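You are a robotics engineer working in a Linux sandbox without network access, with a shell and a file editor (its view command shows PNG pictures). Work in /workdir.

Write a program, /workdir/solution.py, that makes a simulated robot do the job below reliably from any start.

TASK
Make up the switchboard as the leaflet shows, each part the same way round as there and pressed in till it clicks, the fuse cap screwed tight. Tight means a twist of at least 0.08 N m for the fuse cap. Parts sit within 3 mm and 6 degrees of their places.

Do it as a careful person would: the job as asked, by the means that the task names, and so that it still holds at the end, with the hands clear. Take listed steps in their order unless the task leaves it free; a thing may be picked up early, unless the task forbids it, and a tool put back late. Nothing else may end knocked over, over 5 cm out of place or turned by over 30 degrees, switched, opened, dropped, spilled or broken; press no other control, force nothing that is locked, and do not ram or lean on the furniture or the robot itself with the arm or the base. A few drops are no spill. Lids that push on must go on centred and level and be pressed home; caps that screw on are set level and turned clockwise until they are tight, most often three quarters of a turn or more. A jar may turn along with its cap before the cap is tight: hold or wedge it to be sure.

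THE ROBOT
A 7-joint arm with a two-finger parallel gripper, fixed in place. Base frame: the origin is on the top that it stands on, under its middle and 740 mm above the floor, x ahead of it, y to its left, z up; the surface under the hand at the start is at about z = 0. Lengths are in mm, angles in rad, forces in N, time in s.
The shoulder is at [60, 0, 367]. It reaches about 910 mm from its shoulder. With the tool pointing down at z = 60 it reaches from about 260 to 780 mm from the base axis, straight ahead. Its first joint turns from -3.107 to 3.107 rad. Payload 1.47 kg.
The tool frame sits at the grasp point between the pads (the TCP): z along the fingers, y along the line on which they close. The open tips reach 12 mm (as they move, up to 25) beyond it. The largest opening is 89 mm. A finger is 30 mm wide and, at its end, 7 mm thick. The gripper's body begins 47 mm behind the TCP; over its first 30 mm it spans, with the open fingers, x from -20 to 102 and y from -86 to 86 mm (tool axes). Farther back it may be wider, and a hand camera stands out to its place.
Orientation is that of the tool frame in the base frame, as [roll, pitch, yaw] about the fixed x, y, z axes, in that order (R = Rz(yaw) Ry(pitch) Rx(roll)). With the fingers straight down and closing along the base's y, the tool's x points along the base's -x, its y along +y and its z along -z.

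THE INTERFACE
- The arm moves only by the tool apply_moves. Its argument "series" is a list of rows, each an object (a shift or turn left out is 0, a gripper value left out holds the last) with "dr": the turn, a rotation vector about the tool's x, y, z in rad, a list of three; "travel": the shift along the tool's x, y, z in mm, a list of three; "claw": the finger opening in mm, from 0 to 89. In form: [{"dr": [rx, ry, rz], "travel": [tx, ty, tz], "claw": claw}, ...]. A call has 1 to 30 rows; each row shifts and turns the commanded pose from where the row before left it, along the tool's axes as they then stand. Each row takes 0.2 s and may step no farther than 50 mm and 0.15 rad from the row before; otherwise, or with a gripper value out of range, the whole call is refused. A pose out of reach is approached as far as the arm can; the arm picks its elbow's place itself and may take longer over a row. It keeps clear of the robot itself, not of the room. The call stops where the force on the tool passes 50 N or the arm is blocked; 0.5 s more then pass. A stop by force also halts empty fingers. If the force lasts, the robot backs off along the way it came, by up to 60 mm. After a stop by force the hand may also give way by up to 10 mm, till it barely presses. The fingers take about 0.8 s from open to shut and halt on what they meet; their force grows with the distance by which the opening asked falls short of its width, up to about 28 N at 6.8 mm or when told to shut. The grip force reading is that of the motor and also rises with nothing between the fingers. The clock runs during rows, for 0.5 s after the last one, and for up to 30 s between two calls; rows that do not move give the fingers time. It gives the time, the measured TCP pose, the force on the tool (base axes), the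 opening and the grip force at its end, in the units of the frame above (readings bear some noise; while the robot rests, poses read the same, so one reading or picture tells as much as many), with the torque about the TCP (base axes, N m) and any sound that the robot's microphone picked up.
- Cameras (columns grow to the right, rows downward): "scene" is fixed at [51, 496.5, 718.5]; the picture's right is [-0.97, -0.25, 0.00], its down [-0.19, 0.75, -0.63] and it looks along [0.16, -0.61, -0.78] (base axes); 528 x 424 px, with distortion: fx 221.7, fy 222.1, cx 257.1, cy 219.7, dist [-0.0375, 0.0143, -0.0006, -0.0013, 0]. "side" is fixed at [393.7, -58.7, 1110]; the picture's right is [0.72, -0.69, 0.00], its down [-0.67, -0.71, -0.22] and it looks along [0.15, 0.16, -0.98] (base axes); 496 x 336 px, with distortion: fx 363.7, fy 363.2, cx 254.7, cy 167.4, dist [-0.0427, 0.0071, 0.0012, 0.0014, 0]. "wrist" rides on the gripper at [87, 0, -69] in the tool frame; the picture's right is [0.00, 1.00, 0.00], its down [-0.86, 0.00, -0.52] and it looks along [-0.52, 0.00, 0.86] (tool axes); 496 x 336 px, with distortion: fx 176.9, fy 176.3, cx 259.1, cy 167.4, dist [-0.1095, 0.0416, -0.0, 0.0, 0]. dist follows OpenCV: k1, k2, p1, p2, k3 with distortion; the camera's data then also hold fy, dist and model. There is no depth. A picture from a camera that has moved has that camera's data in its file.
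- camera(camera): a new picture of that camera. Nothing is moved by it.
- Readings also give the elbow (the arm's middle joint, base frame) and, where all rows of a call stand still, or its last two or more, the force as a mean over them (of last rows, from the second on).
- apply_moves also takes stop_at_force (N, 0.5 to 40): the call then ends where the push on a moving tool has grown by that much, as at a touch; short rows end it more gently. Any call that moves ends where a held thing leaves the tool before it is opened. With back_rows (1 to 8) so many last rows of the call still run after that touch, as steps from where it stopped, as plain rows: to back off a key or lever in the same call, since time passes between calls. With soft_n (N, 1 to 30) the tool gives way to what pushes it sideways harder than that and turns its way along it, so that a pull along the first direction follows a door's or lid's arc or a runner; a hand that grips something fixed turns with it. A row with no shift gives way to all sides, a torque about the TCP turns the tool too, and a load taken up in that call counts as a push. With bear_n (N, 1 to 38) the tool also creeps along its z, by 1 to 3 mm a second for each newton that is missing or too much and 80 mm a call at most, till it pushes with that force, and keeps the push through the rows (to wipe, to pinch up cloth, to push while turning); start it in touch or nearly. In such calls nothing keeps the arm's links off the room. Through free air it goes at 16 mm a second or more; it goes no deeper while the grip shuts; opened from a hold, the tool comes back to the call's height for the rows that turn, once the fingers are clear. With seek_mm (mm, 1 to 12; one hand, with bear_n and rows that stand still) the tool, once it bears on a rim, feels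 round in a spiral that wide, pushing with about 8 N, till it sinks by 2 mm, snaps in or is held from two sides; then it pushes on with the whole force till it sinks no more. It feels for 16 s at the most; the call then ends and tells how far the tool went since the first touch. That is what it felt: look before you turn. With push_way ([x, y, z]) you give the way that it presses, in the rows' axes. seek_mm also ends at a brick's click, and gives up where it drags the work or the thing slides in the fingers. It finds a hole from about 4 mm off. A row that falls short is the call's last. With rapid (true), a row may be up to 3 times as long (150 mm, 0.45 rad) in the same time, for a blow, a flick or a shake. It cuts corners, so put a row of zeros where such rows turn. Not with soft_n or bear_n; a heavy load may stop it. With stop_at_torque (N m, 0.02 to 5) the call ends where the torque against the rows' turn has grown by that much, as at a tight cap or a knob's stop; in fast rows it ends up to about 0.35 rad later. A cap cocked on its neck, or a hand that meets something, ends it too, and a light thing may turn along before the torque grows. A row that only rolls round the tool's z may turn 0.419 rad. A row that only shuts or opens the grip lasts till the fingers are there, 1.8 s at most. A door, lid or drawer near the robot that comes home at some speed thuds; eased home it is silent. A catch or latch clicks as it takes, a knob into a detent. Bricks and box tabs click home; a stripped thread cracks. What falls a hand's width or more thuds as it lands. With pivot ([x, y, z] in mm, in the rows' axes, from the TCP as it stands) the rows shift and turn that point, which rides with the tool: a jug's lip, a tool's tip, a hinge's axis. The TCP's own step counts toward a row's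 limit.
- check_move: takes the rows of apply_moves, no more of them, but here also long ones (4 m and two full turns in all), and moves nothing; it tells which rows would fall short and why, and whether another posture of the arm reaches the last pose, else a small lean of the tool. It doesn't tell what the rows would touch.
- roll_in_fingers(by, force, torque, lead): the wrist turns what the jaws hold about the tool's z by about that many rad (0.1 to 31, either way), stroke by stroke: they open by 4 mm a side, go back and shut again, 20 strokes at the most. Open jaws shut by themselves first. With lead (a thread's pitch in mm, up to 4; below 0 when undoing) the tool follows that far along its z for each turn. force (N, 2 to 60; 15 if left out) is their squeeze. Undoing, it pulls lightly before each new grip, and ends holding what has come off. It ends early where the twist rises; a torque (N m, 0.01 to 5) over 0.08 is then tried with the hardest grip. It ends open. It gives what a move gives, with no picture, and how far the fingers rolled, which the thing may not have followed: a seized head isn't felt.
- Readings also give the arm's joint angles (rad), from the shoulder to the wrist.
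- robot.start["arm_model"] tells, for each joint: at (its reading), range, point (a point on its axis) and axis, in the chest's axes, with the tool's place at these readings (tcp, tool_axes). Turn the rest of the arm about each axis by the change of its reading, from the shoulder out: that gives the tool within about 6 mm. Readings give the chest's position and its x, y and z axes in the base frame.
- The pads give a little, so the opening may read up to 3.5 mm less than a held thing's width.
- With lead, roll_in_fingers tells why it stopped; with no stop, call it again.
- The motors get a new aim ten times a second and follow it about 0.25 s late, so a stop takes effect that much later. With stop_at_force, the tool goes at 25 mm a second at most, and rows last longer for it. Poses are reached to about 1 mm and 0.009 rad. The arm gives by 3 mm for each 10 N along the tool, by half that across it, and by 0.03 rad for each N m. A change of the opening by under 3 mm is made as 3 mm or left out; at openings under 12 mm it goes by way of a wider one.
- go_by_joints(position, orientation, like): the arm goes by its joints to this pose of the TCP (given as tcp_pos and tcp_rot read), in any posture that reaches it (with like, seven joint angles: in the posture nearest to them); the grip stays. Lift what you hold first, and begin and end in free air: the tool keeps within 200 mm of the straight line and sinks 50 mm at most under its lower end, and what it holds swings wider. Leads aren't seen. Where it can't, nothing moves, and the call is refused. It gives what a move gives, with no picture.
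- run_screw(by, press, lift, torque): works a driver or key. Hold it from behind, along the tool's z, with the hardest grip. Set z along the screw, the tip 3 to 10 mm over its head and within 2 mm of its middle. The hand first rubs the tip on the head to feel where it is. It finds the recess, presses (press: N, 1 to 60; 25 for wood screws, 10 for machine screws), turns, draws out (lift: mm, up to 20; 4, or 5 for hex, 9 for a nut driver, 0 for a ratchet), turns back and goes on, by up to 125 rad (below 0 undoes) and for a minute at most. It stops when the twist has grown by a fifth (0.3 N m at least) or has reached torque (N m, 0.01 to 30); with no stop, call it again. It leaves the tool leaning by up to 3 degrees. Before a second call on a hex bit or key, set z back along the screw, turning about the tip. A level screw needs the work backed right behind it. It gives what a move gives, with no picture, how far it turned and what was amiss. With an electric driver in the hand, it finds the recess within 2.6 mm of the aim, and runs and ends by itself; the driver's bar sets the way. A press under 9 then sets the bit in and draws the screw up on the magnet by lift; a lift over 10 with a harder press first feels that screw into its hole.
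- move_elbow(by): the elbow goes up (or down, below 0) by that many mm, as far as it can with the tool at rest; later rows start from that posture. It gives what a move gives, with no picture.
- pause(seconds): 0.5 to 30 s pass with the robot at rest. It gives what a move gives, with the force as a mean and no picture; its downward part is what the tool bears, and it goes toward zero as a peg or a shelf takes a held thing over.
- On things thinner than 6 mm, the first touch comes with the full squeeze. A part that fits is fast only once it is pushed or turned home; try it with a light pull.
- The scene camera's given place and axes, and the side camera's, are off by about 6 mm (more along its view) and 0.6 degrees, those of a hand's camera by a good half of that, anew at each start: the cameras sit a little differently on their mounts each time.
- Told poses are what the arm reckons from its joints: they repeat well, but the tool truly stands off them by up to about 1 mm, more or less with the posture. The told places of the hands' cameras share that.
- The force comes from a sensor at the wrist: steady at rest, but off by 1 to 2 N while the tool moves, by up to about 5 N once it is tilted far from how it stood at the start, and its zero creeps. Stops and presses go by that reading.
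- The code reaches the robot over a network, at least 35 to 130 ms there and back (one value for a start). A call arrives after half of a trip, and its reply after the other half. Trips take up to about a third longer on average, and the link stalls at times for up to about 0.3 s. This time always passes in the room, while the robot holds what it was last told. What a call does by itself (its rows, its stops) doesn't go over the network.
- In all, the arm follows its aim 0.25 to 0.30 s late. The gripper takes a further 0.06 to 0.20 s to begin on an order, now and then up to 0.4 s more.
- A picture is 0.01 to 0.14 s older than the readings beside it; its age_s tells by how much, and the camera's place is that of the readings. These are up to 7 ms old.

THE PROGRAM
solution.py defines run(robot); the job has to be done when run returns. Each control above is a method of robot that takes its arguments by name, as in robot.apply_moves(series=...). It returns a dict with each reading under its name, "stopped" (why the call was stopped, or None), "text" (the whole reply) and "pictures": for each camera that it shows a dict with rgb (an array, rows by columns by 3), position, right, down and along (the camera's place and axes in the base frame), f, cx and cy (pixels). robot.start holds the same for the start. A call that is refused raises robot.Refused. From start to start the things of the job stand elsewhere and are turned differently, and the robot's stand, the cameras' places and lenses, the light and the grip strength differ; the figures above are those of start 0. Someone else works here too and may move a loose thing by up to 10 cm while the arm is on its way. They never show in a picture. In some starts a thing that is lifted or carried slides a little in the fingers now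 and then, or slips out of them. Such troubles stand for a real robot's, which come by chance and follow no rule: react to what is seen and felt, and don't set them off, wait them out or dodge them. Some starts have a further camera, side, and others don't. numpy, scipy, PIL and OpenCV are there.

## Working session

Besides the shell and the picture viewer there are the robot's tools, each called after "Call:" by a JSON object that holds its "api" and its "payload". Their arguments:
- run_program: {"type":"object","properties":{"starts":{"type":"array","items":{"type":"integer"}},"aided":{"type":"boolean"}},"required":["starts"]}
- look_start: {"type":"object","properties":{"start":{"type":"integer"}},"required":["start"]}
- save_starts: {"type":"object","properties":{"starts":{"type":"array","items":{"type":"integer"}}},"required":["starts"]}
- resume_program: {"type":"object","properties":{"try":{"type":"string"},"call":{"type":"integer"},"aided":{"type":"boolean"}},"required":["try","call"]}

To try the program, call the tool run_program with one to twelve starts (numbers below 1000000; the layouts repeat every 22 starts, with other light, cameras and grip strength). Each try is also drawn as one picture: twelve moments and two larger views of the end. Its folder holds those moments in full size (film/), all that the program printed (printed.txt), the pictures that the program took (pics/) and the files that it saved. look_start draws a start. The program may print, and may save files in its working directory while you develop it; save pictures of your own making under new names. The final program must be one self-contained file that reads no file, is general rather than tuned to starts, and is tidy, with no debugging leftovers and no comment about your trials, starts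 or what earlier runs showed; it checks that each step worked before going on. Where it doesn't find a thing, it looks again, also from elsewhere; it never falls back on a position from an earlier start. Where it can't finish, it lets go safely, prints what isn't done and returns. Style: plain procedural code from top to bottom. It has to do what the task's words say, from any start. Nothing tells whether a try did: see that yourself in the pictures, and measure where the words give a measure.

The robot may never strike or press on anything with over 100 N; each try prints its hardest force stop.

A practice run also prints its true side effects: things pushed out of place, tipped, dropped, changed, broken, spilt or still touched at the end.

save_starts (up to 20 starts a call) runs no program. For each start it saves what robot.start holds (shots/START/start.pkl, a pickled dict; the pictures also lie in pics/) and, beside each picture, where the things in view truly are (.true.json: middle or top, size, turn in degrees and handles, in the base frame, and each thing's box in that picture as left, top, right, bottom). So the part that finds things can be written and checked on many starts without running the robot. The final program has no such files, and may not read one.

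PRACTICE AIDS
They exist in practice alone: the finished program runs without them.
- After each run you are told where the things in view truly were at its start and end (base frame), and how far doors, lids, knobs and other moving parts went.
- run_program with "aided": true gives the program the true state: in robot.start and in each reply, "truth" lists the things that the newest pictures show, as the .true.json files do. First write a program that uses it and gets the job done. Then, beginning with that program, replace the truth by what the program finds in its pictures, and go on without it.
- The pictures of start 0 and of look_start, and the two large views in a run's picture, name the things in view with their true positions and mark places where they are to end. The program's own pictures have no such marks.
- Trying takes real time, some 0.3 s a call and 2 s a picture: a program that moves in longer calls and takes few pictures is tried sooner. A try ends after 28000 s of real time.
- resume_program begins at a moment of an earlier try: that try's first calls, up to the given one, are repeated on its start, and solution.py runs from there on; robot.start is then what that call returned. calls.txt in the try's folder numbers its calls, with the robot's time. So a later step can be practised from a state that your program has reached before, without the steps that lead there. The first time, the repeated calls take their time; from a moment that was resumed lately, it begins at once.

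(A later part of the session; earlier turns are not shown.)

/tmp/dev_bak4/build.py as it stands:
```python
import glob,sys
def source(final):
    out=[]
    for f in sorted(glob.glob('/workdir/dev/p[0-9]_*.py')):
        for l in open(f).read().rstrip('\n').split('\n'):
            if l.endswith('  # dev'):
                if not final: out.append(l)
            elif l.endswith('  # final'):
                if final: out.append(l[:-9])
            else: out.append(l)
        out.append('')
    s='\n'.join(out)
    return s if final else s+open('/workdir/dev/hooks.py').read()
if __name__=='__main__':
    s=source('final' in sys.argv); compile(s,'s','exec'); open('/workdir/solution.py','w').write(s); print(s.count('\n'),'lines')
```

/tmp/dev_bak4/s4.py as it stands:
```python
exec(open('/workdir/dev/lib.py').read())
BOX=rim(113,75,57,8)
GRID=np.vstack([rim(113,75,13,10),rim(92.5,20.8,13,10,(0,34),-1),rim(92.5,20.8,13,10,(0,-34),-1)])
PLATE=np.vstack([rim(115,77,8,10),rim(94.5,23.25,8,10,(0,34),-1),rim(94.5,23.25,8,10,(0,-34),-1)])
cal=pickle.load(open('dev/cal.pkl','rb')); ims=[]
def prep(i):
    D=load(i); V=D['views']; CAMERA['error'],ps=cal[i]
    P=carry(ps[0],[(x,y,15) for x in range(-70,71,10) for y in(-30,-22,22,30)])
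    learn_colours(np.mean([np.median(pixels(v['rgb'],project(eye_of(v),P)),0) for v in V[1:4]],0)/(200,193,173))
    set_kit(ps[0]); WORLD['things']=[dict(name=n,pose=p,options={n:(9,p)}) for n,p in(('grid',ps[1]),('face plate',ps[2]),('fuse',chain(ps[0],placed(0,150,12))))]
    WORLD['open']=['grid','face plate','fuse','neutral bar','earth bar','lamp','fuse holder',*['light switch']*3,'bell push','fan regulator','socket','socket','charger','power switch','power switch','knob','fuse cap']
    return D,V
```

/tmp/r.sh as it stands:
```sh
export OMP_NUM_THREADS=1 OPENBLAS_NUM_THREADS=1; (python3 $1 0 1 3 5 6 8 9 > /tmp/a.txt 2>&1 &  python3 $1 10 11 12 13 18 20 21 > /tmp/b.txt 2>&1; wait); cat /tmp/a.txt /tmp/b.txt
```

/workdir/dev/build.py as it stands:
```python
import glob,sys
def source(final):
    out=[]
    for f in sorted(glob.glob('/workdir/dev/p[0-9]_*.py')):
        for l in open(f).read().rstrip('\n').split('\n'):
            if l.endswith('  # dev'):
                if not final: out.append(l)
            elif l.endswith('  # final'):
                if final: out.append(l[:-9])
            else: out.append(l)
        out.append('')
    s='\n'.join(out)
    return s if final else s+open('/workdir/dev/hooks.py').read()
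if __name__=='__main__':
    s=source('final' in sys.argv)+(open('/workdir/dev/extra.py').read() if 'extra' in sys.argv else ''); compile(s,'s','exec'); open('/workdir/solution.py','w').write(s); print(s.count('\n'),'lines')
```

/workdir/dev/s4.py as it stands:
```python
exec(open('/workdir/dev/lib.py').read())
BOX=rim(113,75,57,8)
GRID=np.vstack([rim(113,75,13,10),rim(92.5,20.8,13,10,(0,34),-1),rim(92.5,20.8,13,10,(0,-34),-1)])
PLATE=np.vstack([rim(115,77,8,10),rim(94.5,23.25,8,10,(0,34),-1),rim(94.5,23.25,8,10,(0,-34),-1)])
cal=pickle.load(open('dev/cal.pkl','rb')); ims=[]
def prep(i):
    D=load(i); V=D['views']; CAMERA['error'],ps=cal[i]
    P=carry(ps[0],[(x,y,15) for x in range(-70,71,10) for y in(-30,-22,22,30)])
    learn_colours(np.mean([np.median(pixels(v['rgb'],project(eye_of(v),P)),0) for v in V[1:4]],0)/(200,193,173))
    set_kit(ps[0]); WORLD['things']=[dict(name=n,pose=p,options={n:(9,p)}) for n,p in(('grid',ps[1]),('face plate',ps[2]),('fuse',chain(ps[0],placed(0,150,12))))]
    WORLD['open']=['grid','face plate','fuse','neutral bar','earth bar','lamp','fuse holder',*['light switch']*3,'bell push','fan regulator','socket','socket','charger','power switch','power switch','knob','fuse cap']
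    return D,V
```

```bash
cd /workdir; cat dev/p6_grips.py dev/p7_move.py
```

```text
# ---------------------------------------------------------------- choosing grips

STANDOFF = 50
SLIDES = np.array([(side, 0, depth) for side in range(-14, 15, 2) for depth in np.arange(-7, 13, 1.25)])


def size_of(name):
    """The size of the piece by which a part is gripped."""
    return np.ptp(corners_of(SHAPES[name][0]), axis=0)


def grip_at(width, yaw, x, y, tips, lean=0.):
    """A grip from above, the fingertips at that height: the tool's pose on the part, and the width."""
    axes = turn((0, lean, 0)) @ down(yaw)
    return (np.array([x, y, tips]) - axes[:, 2] * fingertip(width), axes), width


def fitting_grips(name):
    """The grips in which a part can be fitted, each after its cost."""
    width, ends = size_of(name)[1], (0, np.pi)
    if name == 'grid':
        return [(0, *grip_at(50, yaw + np.pi / 2, 0, -34, 3)) for yaw in ends] + [(3, *grip_at(width, yaw, 70, 0, 3)) for yaw in ends]
    if name == 'face plate':
        return [(abs(x) / 150 + 5 * abs(lean), *grip_at(width, yaw, x, 0, 2 + 15 * abs(lean), lean))
                for yaw in ends for x in (-72, -60, 0, 60, 72) for lean in (0, -.12, .12, -.24, .24)]
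    if name.endswith('bar'):
        return [(abs(x) / 10, *grip_at(width, yaw, x, 0, 5)) for yaw in ends for x in (0, -8, 8)]
    if name in ROUND:
        return [(0, *grip_at(width, yaw, 0, 0, 25 if name == 'fuse' else 4)) for yaw in np.arange(12) * np.pi / 6]
    return [(abs(x) / 20, *grip_at(width, yaw, x, 0, 24.5)) for yaw in ends for x in (0, 5, -5)]


def lowest_lift(place, grip, width, others):
    """How far above its place a held part must stay, for the hand to clear what is there."""
    lifts = np.arange(-1.5, 20, .5)
    room = np.minimum(*[gaps(hand(chain(place, grip), opening), others, np.outer(lifts, UP)) for opening in (width - 1.5, width + 7)])
    return lifts[room > .4].min(initial=99)


def room_for(thing, tool, width, others, shifts):
    """For each shift of a grip: how much room the fingers have at their best opening, and that opening."""
    own, openings = solids([(thing['name'], thing['pose'])]), np.minimum(width + np.array([6, 10, 17, 28]), 88)
    rooms = np.array([np.minimum(gaps(hand(tool, opening), others, shifts), gaps(hand(tool, opening), own, shifts) - 1)
                      for opening in openings]).round(1)
    return np.minimum(rooms.max(0), gaps(hand(tool, width), others, shifts) + .5), openings[rooms.clip(None, 6).argmax(0)]


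def way_in(thing, tool, width, part, others, least=1.3):
    """How the hand gets to a grip and away with the part: a plan with its cost, or None."""
    (room,), (opening,) = room_for(thing, tool, width, others, np.zeros((1, 3)))
    joints = joints_for(tool) if room > least else None
    for way in (UP - tool[1][:, 2], -tool[1][:, 2]) if joints is not None else ():
        way = way / np.linalg.norm(way)
        hover = joints_for(shifted(tool, way * STANDOFF), joints)
        path = np.outer((0, 10, 20, 35, STANDOFF), way)
        hand_gaps, part_gaps = (gaps(ours, others, path) for ours in (hand(tool, opening), solids([(thing['name'], part)])))
        if hover is not None and abs(hover - joints).max() < .6 and hand_gaps.min() > least - .5 and part_gaps.min() > min(part_gaps[0], 0) - .5:
            tried = sum(distance < 10 and angle < .7 for distance, angle in (apart(tool, old) for old in thing.get('tried', [])))
            cost = .3 * max(4 - room, 0) + 2 * tried + 3 * max(.8 - joints[3], joints[3] - 2.95, 0)
            return {'cost': cost, 'tool': tool, 'width': width, 'opening': opening, 'way': way, 'hover': hover}
    return None


def fitting_plan(thing, place):
    """The best way to pick a part up so that it can be fitted at once, or None."""
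    name, others, plans = thing['name'], obstacles(thing), []
    for cost, grip, width in fitting_grips(name):
        plan = way_in(thing, chain(thing['pose'], grip), width, thing['pose'], others)
        for spin in same_turns(name)[::2 if name in ROUND else 1] if plan else ():
            goal = chain(WORLD['board'], chain(place, placed(yaw=spin)))
            if name in ROUND and abs(chain(goal, grip)[1][:, 0] @ WORLD['board'][1][:, 0]) < .95:
                continue
            joints = joints_for(chain(shifted(goal, UP * 20), grip))
            if joints is not None:
                extra = .25 * lowest_lift(goal, grip, width, others) + .1 * abs(joints[6]) + .1 * abs(plan['hover'][6])
                plans.append({**plan, 'cost': plan['cost'] + cost + extra, 'grip': grip, 'spin': spin})
    return min((plan for plan in plans if plan['cost'] < 12), key=lambda plan: plan['cost'], default=None)


def approaches(thing):
    """The ways to come at a part: cost, the tool's axes on the part, width, and the turn that closing gives the part."""
    name, upward, ways = thing['name'], thing['pose'][1][2], []
    size = size_of(name)
    closings, skews = list(zip(np.eye(3)[:2], size)), (0, -.2, .2, -.4, .4)
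    if name in ROUND and abs(upward[2]) > .8:
        closings, skews = [(axes[0], size[0]) for axes in spins(np.arange(12) * np.pi / 12)], (0,)
    elif name in ROUND:
        closings = [(np.cross(upward, UP) / np.hypot(*upward[:2]), size[0]), (UP, size[2])]
    for (closing, width), sign, lean, skew in itertools.product(closings, (1, -1), np.arange(-7, 8) * .16, skews):
        if abs(closing @ upward) < .87 and width < 65:
            along = (closing @ upward) * closing - upward
            along = turn(closing * lean) @ along / np.linalg.norm(along)
            ways.append((along @ upward + 1 + 2.5 * abs(skew), np.c_[np.cross(sign * closing, along), sign * closing, along], width, skew))
    return sorted(ways, key=lambda way: way[0])


def hold_costs(name, axes):
    """For each slide of the fingertips from the middle of a part: a cost that grows as the pads cover less of it."""
    size = size_of(name) * np.where(abs(axes[:, 1]) > .9, 0, 1)
    if name in ROUND and not axes[2, 1]:
        size = size * UP
    patch = (np.array(list(itertools.product(*[spread(length, 1) for length in size]))) - .5) * size @ axes
    inside = np.minimum(15 - abs(patch[:, 0] - SLIDES[:, :1]), SLIDES[:, 2:] - patch[:, 2])
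    covered = ((inside + .5) / 6.5).clip(0, 1).sum(1)
    return 4 / np.sqrt(covered + 1e-3) + .01 * np.hypot(SLIDES[:, 0], SLIDES[:, 2] - 9)


def rests_for(name, axes):
    """The ways in which a part may be let go over flat ground, as (cost, pose over the origin)."""
    rests, closing = [], axes[:, 1]
    lies = RESTS[:5] if name not in ROUND or closing[2] else [RESTS[0], turn(closing * np.pi / 2), turn(-closing * np.pi / 2)]
    for k, lie in enumerate(lies):
        tool = lie @ axes
        for tip in (0, .1, .2, .35, .5)[:1 if k else 5 if name in ROUND else 3] if abs(tool[2, 1]) < .1 and tool[2, 2] < .2 else ():
            rotation = turn(-tool[:, 1] * tip * np.sign(tool[2, 0])) @ lie
            position = -rotation @ centre_of(name) * (1, 1, 0) - UP * (corners_in(name) @ rotation[2]).min()
            rests.append((4 * (k > 0) + 2 * tip + (1 + rotation[2] @ axes[:, 2]) / 2, (position, rotation)))
    return rests


def free_spots(thing):
    """Flat, clear places at an easy reach, the handiest first."""
    heights, spots = height_map(known(thing)), []
    patch = np.c_[np.mgrid[-44:45:4, -44:45:4].reshape(2, -1).T, np.zeros(23 * 23)]
    patch = patch[np.linalg.norm(patch, axis=1) < 45]
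    for x, y in itertools.product(range(-380, 381, 20), (-230, -200, -165, -68, -30, 10, 130)):
        spot = carry(WORLD['kit'], (x, y, 0))
        ground, reach = ground_under(heights, spot + patch), bearing(spot)[1]
        if np.ptp(ground) < .5 and ground[0] < 13 and 330 < reach < 620:
            cost = abs(reach - 460) + .3 * np.linalg.norm(spot - thing['pose'][0]) + .2 * (ground_under(heights, spot + 2 * patch) > 20).sum()
            spots.append((cost, spot + UP * ground[0]))
    return [spot for _, spot in sorted(spots, key=lambda spot: spot[0])]


def set_down_plan(thing, grip, width, rest, spots, others, least=1.3):
    """Where a held part can be set down in this rest, with the hand turned much as it took it: a plan, or None."""
    taken = chain(thing['pose'], grip)
    heading = yaw_of(taken) - bearing(taken[0])[0] - yaw_of(chain(rest, grip))
    for spin, spot in itertools.product((0, .6, -.6, 1.2, -1.2, 1.9, -1.9, 2.6, -2.6), spots[:6]):
        part = chain(placed(*spot, bearing(spot)[0] + heading + spin), rest)
        plan = way_in({'name': thing['name'], 'pose': part}, chain(part, grip), width, part, others, least)
        if plan and plan['cost'] < 2 / least ** 2 and plan['hover'][5] > -.6:
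            return {**plan, 'part': part, 'ground': spot[2]}
    return None


def staging_plan(thing):
    """The best way to pick a part up so that it can be set down handier, upright if that can be, or None."""
    name, others, spots, best = thing['name'], obstacles(thing), free_spots(thing), {'cost': 14}
    middle, table = middle_of(thing), solids([('table', placed())])
    for cost, axes, width, skew in approaches(thing):
        costs = cost + hold_costs(name, axes)
        grip = corners_of(SHAPES[name][0]).mean(0) - axes[:, 2] * fingertip(width), axes
        part = chain((middle, turn(UP * skew)), shifted(thing['pose'], -middle))
        tool, rests = chain(part, grip), rests_for(name, axes)
        if not rests or costs.min() + min(extra for extra, _ in rests) > best['cost'] - .1 or joints_for(tool) is None:
            continue
        room, _ = room_for(thing, tool, width, others, SLIDES @ tool[1].T)
        for extra, rest in rests if room.max() > 1.3 else ():
            low = chain(rest, grip)
            clear = gaps(hand(low, width), table, SLIDES @ low[1].T) > 2.5
            totals = np.where(clear & (room > 1.3), costs + extra + .3 * (4 - room).clip(0), 99)
            k = totals.argmin()
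            slid = shifted(grip, axes @ SLIDES[k])
            plan = way_in(thing, chain(part, slid), width, part, others) if totals[k] < best['cost'] else None
            if plan and plan['cost'] + costs[k] + extra < best['cost'] and set_down_plan(thing, slid, width, rest, spots, others):
                best = {**plan, 'cost': plan['cost'] + costs[k] + extra, 'grip': slid, 'rest': rest}
    return best if 'rest' in best else None

# ---------------------------------------------------------------- moving

NOW = {'held': None, 'clicks': 0}
STIFFNESS = 3.3


def note(reply):
    NOW.update(tool=(np.array(reply['tcp_pos']), Rotation.from_euler('xyz', reply['tcp_rot']).as_matrix()),
               joints=np.array(reply['joint angles']), force=np.array(reply['force']), opening=reply['opening'],
               stopped=reply['stopped'], clicks=NOW['clicks'] + any(sound in reply['text'] for sound in ('snap', 'click')))
    log_reply(reply)  # dev
    return reply


def act(rows, **options):
    return note(NOW['robot'].apply_moves(series=rows, **options))


def set_opening(opening):
    act([{'claw': float(np.clip(opening, 0, 89))}, {}])


def slide(goal, step=40, **options):
    """Moves the tool straight to a pose. Tells whether it got there unhindered."""
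    position, axes = NOW['tool']
    twist, shift = turn_of(axes.T @ goal[1]), goal[0] - position
    count = min(int(max(np.linalg.norm(shift) / step, np.linalg.norm(twist) / .12)) + 1, 29)
    act([{'dr': list(twist / count), 'travel': list(shift / count @ axes @ turn(twist * k / count))} for k in range(count)] + [{}], **options)
    return not NOW['stopped'] and apart(NOW['tool'], goal)[0] < 3


def reach(goal):
    """Moves the tool to a pose and takes out what it misses it by."""
    for _ in range(3):
        distance, angle = apart(NOW['tool'], goal)
        if distance > .3 or angle > .004:
            slide(goal)


def touch_down(depth):
    """Lowers the tool slowly by so much. Tells whether it met something."""
    slide(shifted(NOW['tool'], -UP * depth), 1.2, stop_at_force=3)
    return bool(NOW['stopped'])


def press(lowest, limit):
    """Pushes down step by step, giving way sideways, till a click, the force limit or the lowest height. Tells whether it clicked."""
    zero, clicks, load = NOW['force'], NOW['clicks'], np.zeros(3)
    for _ in range(30):
        left = NOW['tool'][0][2] - lowest
        if NOW['clicks'] > clicks or load[2] > limit or left < .4:
            break
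        act([{'travel': list(np.r_[.1 * load[:2], -min(left + .3, 1.8 if load[2] > 4 else 3.5)] @ NOW['tool'][1])}, {}])
        load = NOW['force'] - zero
        log('~%.1f/%.0f,%.0f,%.0f' % (NOW['tool'][0][2] - lowest, *load), end=' ')  # dev
    NOW['depth'] = NOW['tool'][0][2]
    if load[2] > 3:
        act([{'travel': list(UP * load[2] / STIFFNESS @ NOW['tool'][1])}])
    log('click' if NOW['clicks'] > clicks else 'no click')  # dev
    return NOW['clicks'] > clicks


def holding():
    return NOW['held'] is not None and abs(NOW['opening'] - NOW['width']) < 3.5


def held_pose(tool=None):
    return chain(tool or NOW['tool'], inverse(NOW['grip']))


def spare_room(route):
    """By how much the hand and its load keep clearer than need be of all things, along a route of joint angles."""
    path = np.vstack([np.linspace(a, b, 3 + int(abs(b - a).max() * 7)) for a, b in zip(route, route[1:])])
    tools, others = [forward(joints)[0] for joints in path], obstacles(NOW['held'])
    loads = [[(NOW['held']['name'], held_pose(tool))] if NOW['held'] else [] for tool in tools]
    room = np.array([gap(solids(fingers(tool, NOW['opening']) + [('palm', tool)] + load), others, 45) for tool, load in zip(tools, loads)])
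    need = [room[end] - 2 + .15 * np.linalg.norm([tool[0] - tools[end][0] for tool in tools], axis=1) for end in (0, -1)]
    return (room - np.minimum(np.minimum(*need), 42)).min()


def swing(joints, halvings=3):
    """Goes to these joint angles in one joint move, or in several if that is refused."""
    position, axes = forward(joints)[0]
    try:
        note(NOW['robot'].go_by_joints(position=list(position), orientation=list(Rotation.from_matrix(axes).as_euler('xyz')),
                                       like=list(joints)))
    except NOW['robot'].Refused:
        log('refused', NOW['joints'].round(2), joints.round(2), sys.exc_info()[1])  # dev
        if not halvings:
            raise
        swing((NOW['joints'] + joints) / 2, halvings - 1)
        swing(joints, halvings - 1)


def fly(goal):
    """Goes to these joint angles, over all that is in the way. Ends early if what the hand holds slips out."""
    start, raised, best = NOW['joints'], -np.eye(7)[1], (-np.inf, None)
    for stops in ([], *[[(start + goal) / 2 + raised * by] for by in (.2, .4)],
                  *[[start + raised * by, goal + raised * by] for by in (.2, .4, .7)]):
        if best[0] < 0:
            best = max(best, (spare_room([start, *stops, goal]), stops), key=lambda option: option[0])
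    log('fly %d %.0f' % (len(best[1]), best[0]), end=' ')  # dev
    for joints in [*best[1], goal]:
        if holding() or not NOW['held']:
            swing(joints)


def snapshot():
    act([{}])
    picture = NOW['robot'].camera(camera='wrist')['pictures']['wrist']  # final
    reply = NOW['robot'].camera(camera='wrist'); picture = reply['pictures']['wrist']; log_picture(picture, reply)  # dev
    if 'gain' not in CAMERA:
        learn_colours(np.median(picture['rgb'][305:330, 200:320].reshape(-1, 3), 0) / (138, 133, 123))
    return view_from(picture, NOW['tool'], NOW['opening'])


def tour(targets):
    """Views of (point, distance, spin) targets, as far as they can be had."""
    views = []
    for target, distance, spin in targets:
        joints = view_pose(np.array(target, float), distance, spin)
        if joints is not None:
            if WORLD.get('kit'):
                fly(joints)
            else:
                swing(joints)
            views.append(snapshot())
    return views
```

```bash
cd /workdir; cat dev/p8_look.py dev/p9_job.py
```

```text
# ---------------------------------------------------------------- looking

ROUNDS = ((0, 140), (-260, 100), (-380, -60), (-200, -90), (0, -140), (200, -90), (380, -60), (260, 100))
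LEVEL = (20, 20, .01, .01, .01, 10)


def locate_kit():
    """Finds the kit and measures the box. Returns the close views that were taken."""
    for target in ((430, 0, 0), (350, -300, 0), (350, 300, 0), (100, -450, 0), (100, 450, 0)):
        wide = tour([(target, 540, 0)])
        match, kit = find_kit(wide[0]) if wide else (0, None)
        log('kit match', match)  # dev
        if match > 35:
            set_kit(kit)
            views = tour([(kit[0] + UP * 40, 260, spin) for spin in (-1.5, 0, 1.5)])
            (kit,), share = fit_edges(views, [(edges_of('box'), sharpen_kit(kit, wide + views), 1)], (8, 6, 4, 2), LEVEL, True)
            log('box share', share, kit[0], yaw_of(kit))  # dev
            if share > .5:
                floor = carry(kit, [(x, y, 15) for x in range(-70, 71, 10) for y in (-30, -22, 22, 30)])
                learn_colours(np.mean([np.median(pixels(view['rgb'], project(eye_of(view), floor)), 0) for view in views], 0)
                              / (200, 193, 173))
                set_kit(kit)
                return views
            CAMERA['error'] = np.zeros(6)
    raise RuntimeError('the kit was not found')


def locate_frame(thing, views):
    """Measures where the grid or the plate lies, searching round its last place if need be. Tells whether it was found."""
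    name, start = thing['name'], thing['pose']
    model = surface(name, 5)[surface(name, 5)[:, 5] > .5]
    for view in views:
        explain(view, known(thing))

    def score(states):
        return likeness(model, np.c_[states[:, :2], np.full(len(states), start[0][2])], spins(states[:, 2]), views)

    for play in (0, 25, 70):
        _, state = climb(score, (*start[0][:2], yaw_of(start)), (play, play, play / 250), play // 5, 160)
        rough = placed(*state[:2], start[0][2], state[2])
        (pose,), share = fit_edges(views, [(edges_of(name), rough, 0)], (4, 3, 2, 1.5), (10, 10, 3, 1, 1, 5) if play else LEVEL)
        log(name, 'play', play, 'share %.2f' % share)  # dev
        if share > .55:
            thing['pose'] = pose
            return True
    return False


def look_closer(spots):
    """Takes two more looks at each spot and enters what is there, while parts are missing."""
    for spot in spots:
        if len(WORLD['things']) < len(WORLD['open']):
            log('closer', carry(inverse(WORLD['kit']), spot).round())  # dev
            discover(tour([(spot, 210, spin) for spin in (-.8, .8)]), 120)


def survey():
    """Finds the kit and all its parts, and calibrates the camera on the way."""
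    views = locate_kit()
    views += tour([(carry(WORLD['kit'], (x, y, 25)), 290, 0) for x, y in ROUNDS])
    for name, home in (*HOMES.items(), ('fuse', placed(0, 150, 12))):
        pose = chain(WORLD['kit'], home)
        WORLD['things'].append({'name': name, 'pose': pose, 'options': {name: (9, pose)}})
    frames = [thing for thing in WORLD['things'][:2] if locate_frame(thing, views)]
    poses, _ = fit_edges(views, [(edges_of('box'), WORLD['kit'], 1)] + [(edges_of(thing['name']), thing['pose'], 1) for thing in frames],
                         (4, 3, 2, 1.5), LEVEL, True)
    set_kit(poses[0])
    for thing, pose in zip(frames, poses[1:]):
        thing['pose'] = pose
    look_closer(discover(views)[:5])
    log_world()  # dev


def forget(thing):
    WORLD['things'] = [other for other in WORLD['things'] if other is not thing]


def review(views):
    """Forgets the parts that the views show to be gone, and enters the new ones. Returns the unexplained spots."""
    for thing in [thing for thing in WORLD['things'] if thing['name'] not in (*FRAMES, 'fuse')]:
        close = [view for view in views if np.linalg.norm(eye_of(view)[0] - middle_of(thing)) < 330]
        for view in close:
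            explain(view, known(thing))
        close = [view for view in close if lookup(view, carry(thing['pose'], corners_in(thing['name'])))[1].mean() > .7]
        if close and likeness_at(thing['name'], thing['pose'], close) < .1 * SIZES[thing['name']]:
            log('gone', thing['name'])  # dev
            forget(thing)
    return discover(views, 120)


def hunt(name):
    """Looks for a part, first where one was last missed, then all over."""
    log('hunt', name)  # dev
    near = NOW.pop('missed', None)
    rounds = [[(carry(WORLD['kit'], (x, y, 25)), 290, spin) for x, y in ((0, 0), *ROUNDS)] for spin in (0, 1.2)]
    rounds.append([(carry(WORLD['kit'], (x, y, 0)), 330, 0) for x, y in ((-500, 150), (-500, -200), (-250, -280), (0, -280),
                                                                         (250, -280), (500, -200), (500, 150))])
    if near is not None:
        rounds.insert(0, [((*near[:2], 25), 300, spin) for spin in (-1.3, 0, 1.3)])
    for targets in rounds:
        left = review(tour(targets))
        if not named(name):
            look_closer(left[:4])
        if named(name):
            return
    raise RuntimeError('the %s was not found' % name)


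def inspect(thing, views):
    """Measures a loose part anew and checks what it is. Tells whether it is still known under its name."""
    name, before = thing['name'], thing['pose']
    if name in FRAMES:
        return locate_frame(thing, views) or locate_frame(thing, tour([(before[0], 320, spin) for spin in (-1, 1)]))
    for view in views:
        explain(view, known(thing))
    if name == 'fuse' and tilt_of(before) < .1:
        pose, share = align(views, name, before, (2, 2, .01, .3, .3, .01))
        options = {name: (1 + share, pose)} if share > .2 else {}
    else:
        options = identify(views, height_map(known(thing)), middle_of(thing), thing)
    log('inspect', name, {k: round(float(v[0]), 2) for k, v in options.items()})  # dev
    earlier = {other: quality for other, (quality, _) in thing['options'].items()}
    for other, (quality, pose) in options.items():
        options[other] = quality + .5 * max(earlier.get(other, 0) - max(earlier.values()), -.2), pose
    thing.update(options=options, name=None)
    assign()
    if thing['name'] != name:
        NOW['missed'] = before[0]
        return False
    pose = thing['pose']
    unsure = abs(pose[1][2, 2]) < .6 and (name in ROUND or marks_shown(name, pose, views) < .3)
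    twins = [chain(chain(pose, change), placed(yaw=spin)) for change in look_alikes(name)[:4 if unsure else 1] for spin in same_turns(name)]
    thing['pose'] = min(twins, key=lambda twin: apart(twin, before)[1])
    log_truth(name, thing['pose'], before)  # dev
    return True


def hide(view, things):
    """Masks what these things cover in a view."""
    if things:
        view['free'] = view['free'] & ~ndimage.binary_dilation(trace(eye_of(view), things)[1], iterations=3)


def measure_board(view):
    """Measures the board's place by its topmost frame."""
    name, place = [('box', placed()), *[part for part in WORLD['fitted'] if part[0] in FRAMES]][-1]
    if name == 'grid':
        hide(view, [(other, chain(WORLD['board'], spot)) for other, spot in WORLD['fitted'][3:]])
    if NOW['held']:
        hide(view, [(NOW['held']['name'], held_pose())])
    (pose,), share = fit_edges([view], [(edges_of(name), chain(WORLD['board'], place), int(name == 'box'))],
                               (3, 2, 1.5), (1, 1, .01, .01, .01, 1))
    log('board %.2f' % share, (chain(inverse(WORLD['kit']), chain(pose, inverse(place)))[0][:2]).round(1), '%.2f' % np.degrees(yaw_of(pose) - yaw_of(WORLD['kit'])), end=' ')  # dev
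    if share > .4:
        WORLD['board'] = chain(pose, inverse(place))


def measure_grip(view):
    """Checks whether the part has slid in the fingers, and notes how it sits now. Tells whether it could be made out."""
    name, start, axes = NOW['held']['name'], held_pose(), NOW['tool'][1]
    explain(view, [])
    if name in FRAMES:
        (pose,), share = fit_edges([view], [(edges_of(name), start, 0)], (8, 5, 3, 2, 1.5), (3, 3, 2, 5, 5, 1))
        slid = share > .4 and (apart(pose, start)[0] > 2.5 or apart(pose, start)[1] > .012)
        before = share  # dev
    else:
        before = align([view], name, start, (.5, .5, .4, .1, .1, .2), axes, 4)[1]
        guesses = [shifted(start, shift) for shift in (0 * UP, -4 * UP, -8 * UP, 5 * axes[:, 0], -5 * axes[:, 0])]
        pose, share = max((align([view], name, guess, (2, .5, 4, .2, 3, .3), axes, 10) for guess in guesses[:1 if before > .5 else 5]),
                          key=lambda fit: fit[1])
        slid = share > max(before + .2, .55)
    log('grip %.2f %.2f' % (before, share), 'SLID' * bool(slid), (axes.T @ (pose[0] - start[0])).round(1), np.degrees(axes.T @ turn_of(pose[1] @ start[1].T)).round(0), end=' ')  # dev
    if slid:
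        NOW['grip'] = chain(inverse(pose), NOW['tool'])
    return share > .15

# ---------------------------------------------------------------- handling

def release(extra):
    NOW['held'] = None
    set_opening(NOW['width'] + extra)


def check_hold():
    """Tells whether the part is still in the fingers; if not, it has to be looked for."""
    if NOW['held'] and not holding():
        log('LOST', NOW['held']['name'], NOW['opening'])  # dev
        NOW['missed'] = NOW['tool'][0]
        forget(NOW['held'])
        release(20)
    return NOW['held'] is not None


def grasp(thing, plan):
    """From above a part, takes hold of it and lifts it. Tells whether that worked."""
    tool, back = plan['tool'], shifted(plan['tool'], plan['way'] * STANDOFF)
    if apart(NOW['tool'], back)[0] > 2:
        slide(back)
    arrived = slide(tool, 5, stop_at_force=6) or apart(NOW['tool'], tool)[0] < 2
    if arrived:
        set_opening(0)
    log('grasp', arrived, (NOW['tool'][0] - tool[0]).round(1), NOW['opening'], 'of %.1f' % plan['width'])  # dev
    if not arrived or abs(NOW['opening'] - plan['width']) > 3:
        thing.setdefault('tried', []).append(tool)
        set_opening(plan['opening'])
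        slide(back)
        return False
    NOW.update(held=thing, width=NOW['opening'], grip=chain(plan['grip'], chain(inverse(tool), NOW['tool'])))
    slide(back, 25)
    return check_hold()


def set_down(rest):
    """Sets the held part on a free spot, in this rest."""
    thing = NOW['held']
    plan = set_down_plan(thing, NOW['grip'], NOW['width'], rest, free_spots(thing), obstacles(thing), .3)
    if plan is None:
        raise RuntimeError('no room was found to set the %s down' % thing['name'])
    fly(plan['hover'])
    if check_hold():
        measure_grip(snapshot())
        part = held_pose(plan['tool'])
        height = carry(part, corners_in(thing['name']))[:, 2].min() - carry(plan['part'], corners_in(thing['name']))[:, 2].min()
        slide(shifted(plan['tool'], UP * (6 - min(height, 0))))
        touch_down(14 - min(height, 0))
        log('set down', (NOW['tool'][0] - plan['tool'][0]).round(1), NOW['stopped'])  # dev
        part = held_pose()
        thing['pose'] = placed(*part[0][:2], plan['ground'], yaw_of(part)) if tilt_of(part) < .65 else part
        release(14)
        slide(shifted(NOW['tool'], plan['way'] * STANDOFF))
        inspect(thing, [snapshot()])


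def take(name, place):
    """One try at getting a part into a grip in which it can be fitted. Returns that grip's plan, or None."""
    if not named(name):
        hunt(name)
    plans = [(fitting_plan(thing, place) if name in FRAMES or tilt_of(thing['pose']) < .06 else None, thing) for thing in named(name)]
    plan, thing = min(plans, key=lambda pair: pair[0]['cost'] if pair[0] else 20 + tilt_of(pair[1]['pose']))
    views = []
    if name not in FRAMES and tilt_of(thing['pose']) > .06:
        views = tour([(middle_of(thing), 200, spin) for spin in (-1.3, 1.3)])
        if views and not inspect(thing, views):
            return None
    if name not in FRAMES and (not plan or plan['cost'] > 4):
        plan = staging_plan(thing) or plan
    if not plan:
        log('NO PLAN', name)  # dev
        review(tour([(middle_of(thing), 230, spin) for spin in (-.7, .7)]))
        return None
    log('take', name, 'stage %d' % np.degrees(tilt_of(plan['rest'])) if 'rest' in plan else 'fit', 'cost %.1f lean %d open %d' % (plan['cost'], np.degrees(np.arccos(-plan['tool'][1][2, 2].clip(-1, 1))), plan['opening']))  # dev
    before = thing['pose']
    fly(plan['hover'])
    set_opening(plan['opening'])
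    if not inspect(thing, [snapshot(), *views]):
        return None
    change = chain(thing['pose'], inverse(before))
    tool = chain(change, plan['tool'])
    distance, angle = apart(tool, plan['tool'])
    fresh = distance < 8 and angle < .2 and way_in(thing, tool, plan['width'], chain(tool, inverse(plan['grip'])), obstacles(thing), .5)
    if not fresh or not grasp(thing, {**plan, 'tool': tool, 'way': fresh['way']}):
        return None
    if 'rest' in plan:
        set_down(plan['rest'])
        return None
    return plan


# ---------------------------------------------------------------- fitting

STEPS = [('neutral bar', -50, 0, 16), ('earth bar', 50, 0, 16), ('grid', 0, 0, 52),
         ('lamp', -82.25, 34, 43), ('fuse holder', -58.75, 34, 43),
         *[('light switch', x, 34, 43) for x in (-35.25, -11.75, 11.75)], ('bell push', 35.25, 34, 43), ('fan regulator', 70.5, 34, 43),
         ('socket', -70.5, -34, 43), ('socket', 0, -34, 43), ('charger', 70.5, -34, 43),
         ('power switch', -35.25, -34, 43), ('power switch', 35.25, -34, 43),
         ('face plate', 0, 0, 65.5), ('fuse', -58.75, 34, 56), ('knob', 70.5, 34, 75), ('fuse cap', -58.75, 34, 76)]
# How far above its seat a part first meets what takes it; 22 for the modules.
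ENTRIES = {'neutral bar': 1.5, 'earth bar': 1.5, 'grid': 5, 'face plate': 12, 'fuse': 23, 'knob': 8, 'fuse cap': 12}
NUDGES = [(0, 0), (0, .9), (0, -.9), (.9, 0), (-.9, 0)]


def lift_of(seat):
    return held_pose()[0][2] - seat[0][2]


def thumb(name, seat, limit):
    """Presses a part home with the fingertips, beside any stem or raised end. Tells whether it is home."""
    opening, aside = 20 if name == 'fan regulator' else 0, (4, -6, 0) if size_of(name)[0] == 23 else (0, 0, 0)
    top = max(high for _, outline, _, high in SHAPES[name][:1 if opening else None] if outline[:, 1].min() < 1)
    spot = carry(seat, (0, 0, top + fingertip(opening))) + WORLD['board'][1] @ aside
    postures = [joints_for((spot + UP * 45, WORLD['board'][1] @ down(yaw))) for yaw in (0, np.pi)]
    joints = min((joints for joints in postures if joints is not None), key=lambda joints: abs(joints[6] - NOW['joints'][6]))
    axes = forward(joints)[0][1]
    if apart(NOW['tool'], (spot, axes))[1] > .5:
        fly(joints)
    set_opening(opening)
    reach((spot + UP * (NOW['lift'] + 4), axes))
    touch_down(NOW['lift'] + 7)
    log('thumb', end=' ')  # dev
    clicked = press(spot[2] - 3, limit)
    NOW['lift'] = NOW['depth'] - spot[2]
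    slide((spot + UP * 45, axes))
    log('thumb lift %.1f' % NOW['lift'])  # dev
    return NOW['lift'] < (1.8 if clicked else .6)


def screw_cap():
    """Turns the cap, which rests on its holder, till it is tight. Tells whether it got tight."""
    act([{}] * 4, bear_n=4)
    for _ in range(3):
        reply = note(NOW['robot'].roll_in_fingers(by=12, force=20, torque=.14, lead=1))
        log(reply['text'].split('fingers rolled')[-1].replace('\n', ' '), NOW['tool'][0])  # dev
        if 'torque asked for' in (reply['stopped'] or ''):
            return True
    return False


def lead_in(name, seat):
    """Brings the held part into its place, as far as the fingers may go. Tells whether it is in, and whether it clicked."""
    entry, others = ENTRIES.get(name, 22), obstacles(NOW['held'])
    floor, clicks = lowest_lift(seat, NOW['grip'], NOW['width'], others), NOW['clicks']
    for nudge in NUDGES:
        goal = chain(shifted(seat, seat[1] @ (*nudge, 0)), NOW['grip'])
        reach(shifted(goal, UP * (entry + 2.5)))
        if not check_hold():
            break
        log('floor %.1f' % floor, end=' ')  # dev
        met = touch_down(min(entry + 2.5 - floor, 16 if name == 'fuse cap' else 8))
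        log('probe %.1f' % lift_of(seat), met, end=' ')  # dev
        if met and lift_of(seat) > max(entry - 2.5, floor + 1.5) and not name.endswith('bar'):
            act([{}] * 2, bear_n=4, seek_mm=3)
            log('seek %.1f' % lift_of(seat), (seat[1].T @ (held_pose()[0] - seat[0]))[:2].round(1), end=' ')  # dev
            if lift_of(seat) > max(entry - 2.5, floor + 1.5):
                slide(shifted(NOW['tool'], UP * 5))
                continue
        NOW['lift'] = lift_of(seat)
        if name not in (*FRAMES, 'knob', 'fuse cap') and NOW['clicks'] == clicks:
            press(goal[0][2] + floor, 5 if name == 'fuse' else 24)
            NOW['lift'] = NOW['depth'] - goal[0][2]
        clicked = NOW['clicks'] > clicks
        if clicked or not name.endswith('bar'):
            return True, clicked
        slide(shifted(NOW['tool'], UP * 5))
    return False, False


def put_in(place):
    """Fits the held part at its place on the board. Tells whether it is home."""
    thing = NOW['held']
    name, hover = thing['name'], UP * max(ENTRIES.get(thing['name'], 22) + 25, 80 - place[0][2])
    fly(joints_for(chain(shifted(chain(WORLD['board'], place), hover), NOW['grip'])))
    if not check_hold():
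        return False
    view = snapshot()
    seen = measure_grip(view)
    if name not in FRAMES:
        measure_board(view)
    seat = chain(WORLD['board'], place)
    entered, clicked = lead_in(name, seat) if seen or name in (*FRAMES, 'fuse') else (False, False)
    if not entered:
        slide(shifted(NOW['tool'], hover))
        if check_hold():
            set_down(placed())
        return False
    thing['pose'] = held_pose()
    home = screw_cap() if name == 'fuse cap' else (clicked or name == 'fuse') and NOW['lift'] < 2.5
    release(7)
    slide(shifted(NOW['tool'], UP * 35))
    return home or name != 'fuse cap' and any(thumb(name, seat, limit) for limit in ((6,) if name == 'fuse' else (26, 36)))


def fit(name, place):
    """Gets a part of this name home at its place, trying anew after a mishap."""
    for _ in range(14):
        plan = take(name, place)
        thing = NOW['held']
        if plan and put_in(chain(place, placed(yaw=plan['spin']))):
            forget(thing)
            WORLD['open'].remove(name)
            WORLD['fitted'].append((name, place))
            if name.endswith('bar') or name in FRAMES or name == 'power switch':
                slide(shifted(NOW['tool'], UP * 40))
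                measure_board(snapshot())
            log_fitted(name, place)  # dev
            return
    raise RuntimeError('the %s did not go home' % name)


def withdraw():
    """Sets down what the hand still holds and takes the hand clear."""
    try:
        if holding():
            set_down(placed())
    except RuntimeError:
        slide(shifted(NOW['tool'], -UP * 200), 8, stop_at_force=4)
        release(14)
    slide(shifted(NOW['tool'], -NOW['tool'][1][:, 2] * 80))


def run(robot):
    NOW['robot'] = robot
    note(robot.start)
    read_arm(robot.start)  # final
    if 'arm_model' in robot.start: read_arm(robot.start)  # dev
    WORLD['open'] = [name for name, *_ in STEPS]
    try:
        survey()  # final
        for name, *spot in STEPS:  # final
        if not resume(robot):  # dev
            survey()  # dev
        for name, *spot in STEPS[len(WORLD['fitted']):]:  # dev
            log_step(name)  # dev
            fit(name, placed(*spot))
    except (RuntimeError, robot.Refused) as trouble:
        print('Stopped: %s. Not fitted: %s.' % (trouble, ', '.join(WORLD['open'])))
    withdraw()
    log_end()  # dev
```

```bash
cd /workdir; cat dev/s5.py; time bash /tmp/r.sh dev/s5.py
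```

```text
exec(open('/workdir/dev/s4.py').read())
for i in map(int,sys.argv[1:]):
    D,V=prep(i); V=V[1:12]; t=time.time(); TT=true_things(D)
    left=discover(V)
    for th in WORLD['things'][3:]:
        c=middle_of(th); p=carry(inverse(WORLD['kit']),c); nm=th['name']
        n,tp,tt=min(TT,key=lambda x:np.linalg.norm(x[1][0][:2]-c[:2]))
        d=np.linalg.norm(tp[0][:2]-c[:2]); ye=(np.degrees(yaw_of(th['pose']))-tt['yaw']+180)%360-180
        if len(same_turns(n))==2: ye=(ye+90)%180-90
        q=th['options'][nm][0]
        if d<2.5 and n==nm and abs(ye)<2 and abs(tt['tilt']-np.degrees(tilt_of(th['pose'])))<3 and q>1.4: continue
        if nm in('knob','fuse cap') and q>1.6 and tilt_of(th['pose'])<.02 and d>30: continue
        print(p.round(),'%s t%d e%.1f,%.1f y%.0f'%(n,tt['tilt'],*(c-tt['centre'])[:2],ye) if d<30 else '-','||',nm,'%.2f t%d'%(q,np.degrees(tilt_of(th['pose']))),{k[:5]:round(float(v[0]),2) for k,v in th['options'].items()})
    print(i,'%.1fs'%(time.time()-t),len(WORLD['things']),len(left))
    pickle.dump(WORLD,open(f'dev/world{i}.pkl','wb'))
0 12.6s 19 4
1 14.6s 19 5
[401.  -7.  17.] power switch t49 e0.0,-3.0 y-0 || power switch 1.72 t48 {'power': 1.72}
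[ 350. -127.    9.] - || fuse cap 1.52 t0 {'fuse ': 1.52}
3 18.8s 19 10
[ 409. -124.   10.] - || fuse cap 1.32 t93 {'fuse ': 1.32}
5 13.2s 19 4
6 11.1s 19 8
8 9.4s 18 5
[-320.  -73.   19.] - || knob 1.47 t0 {'knob': 1.47}
9 7.1s 19 2
[-320.  -73.   20.] - || knob 1.52 t0 {'knob': 1.52}
10 21.1s 19 8
[433. -44.  10.] power switch t85 e1.3,1.0 y3 || power switch 1.74 t78 {'lamp': 1.77, 'bell ': 1.73, 'fuse ': 1.75, 'light': 1.74, 'power': 1.74}
[ 315. -127.   14.] - || fuse cap 1.33 t108 {'fuse ': 1.33}
11 20.1s 19 11
[ 229. -128.    9.] - || fuse cap 1.35 t0 {'fuse ': 1.35}
12 15.2s 19 7
[-438.   30.    9.] light switch t85 e-1.3,1.0 y23 || light switch 1.65 t79 {'light': 1.65, 'power': 1.65, 'bell ': 1.64, 'knob': 1.3, 'fuse ': 1.36, 'lamp': 1.55}
13 12.9s 19 6
18 9.8s 19 9
[-320.  -73.   20.] - || knob 1.56 t0 {'knob': 1.56}
20 10.0s 19 3
21 9.4s 19 11
real	1m42.171s
user	3m10.430s
sys	0m0.629s
```

```bash
cd /workdir; python3 dev/build.py
```

```text
1703 lines
```

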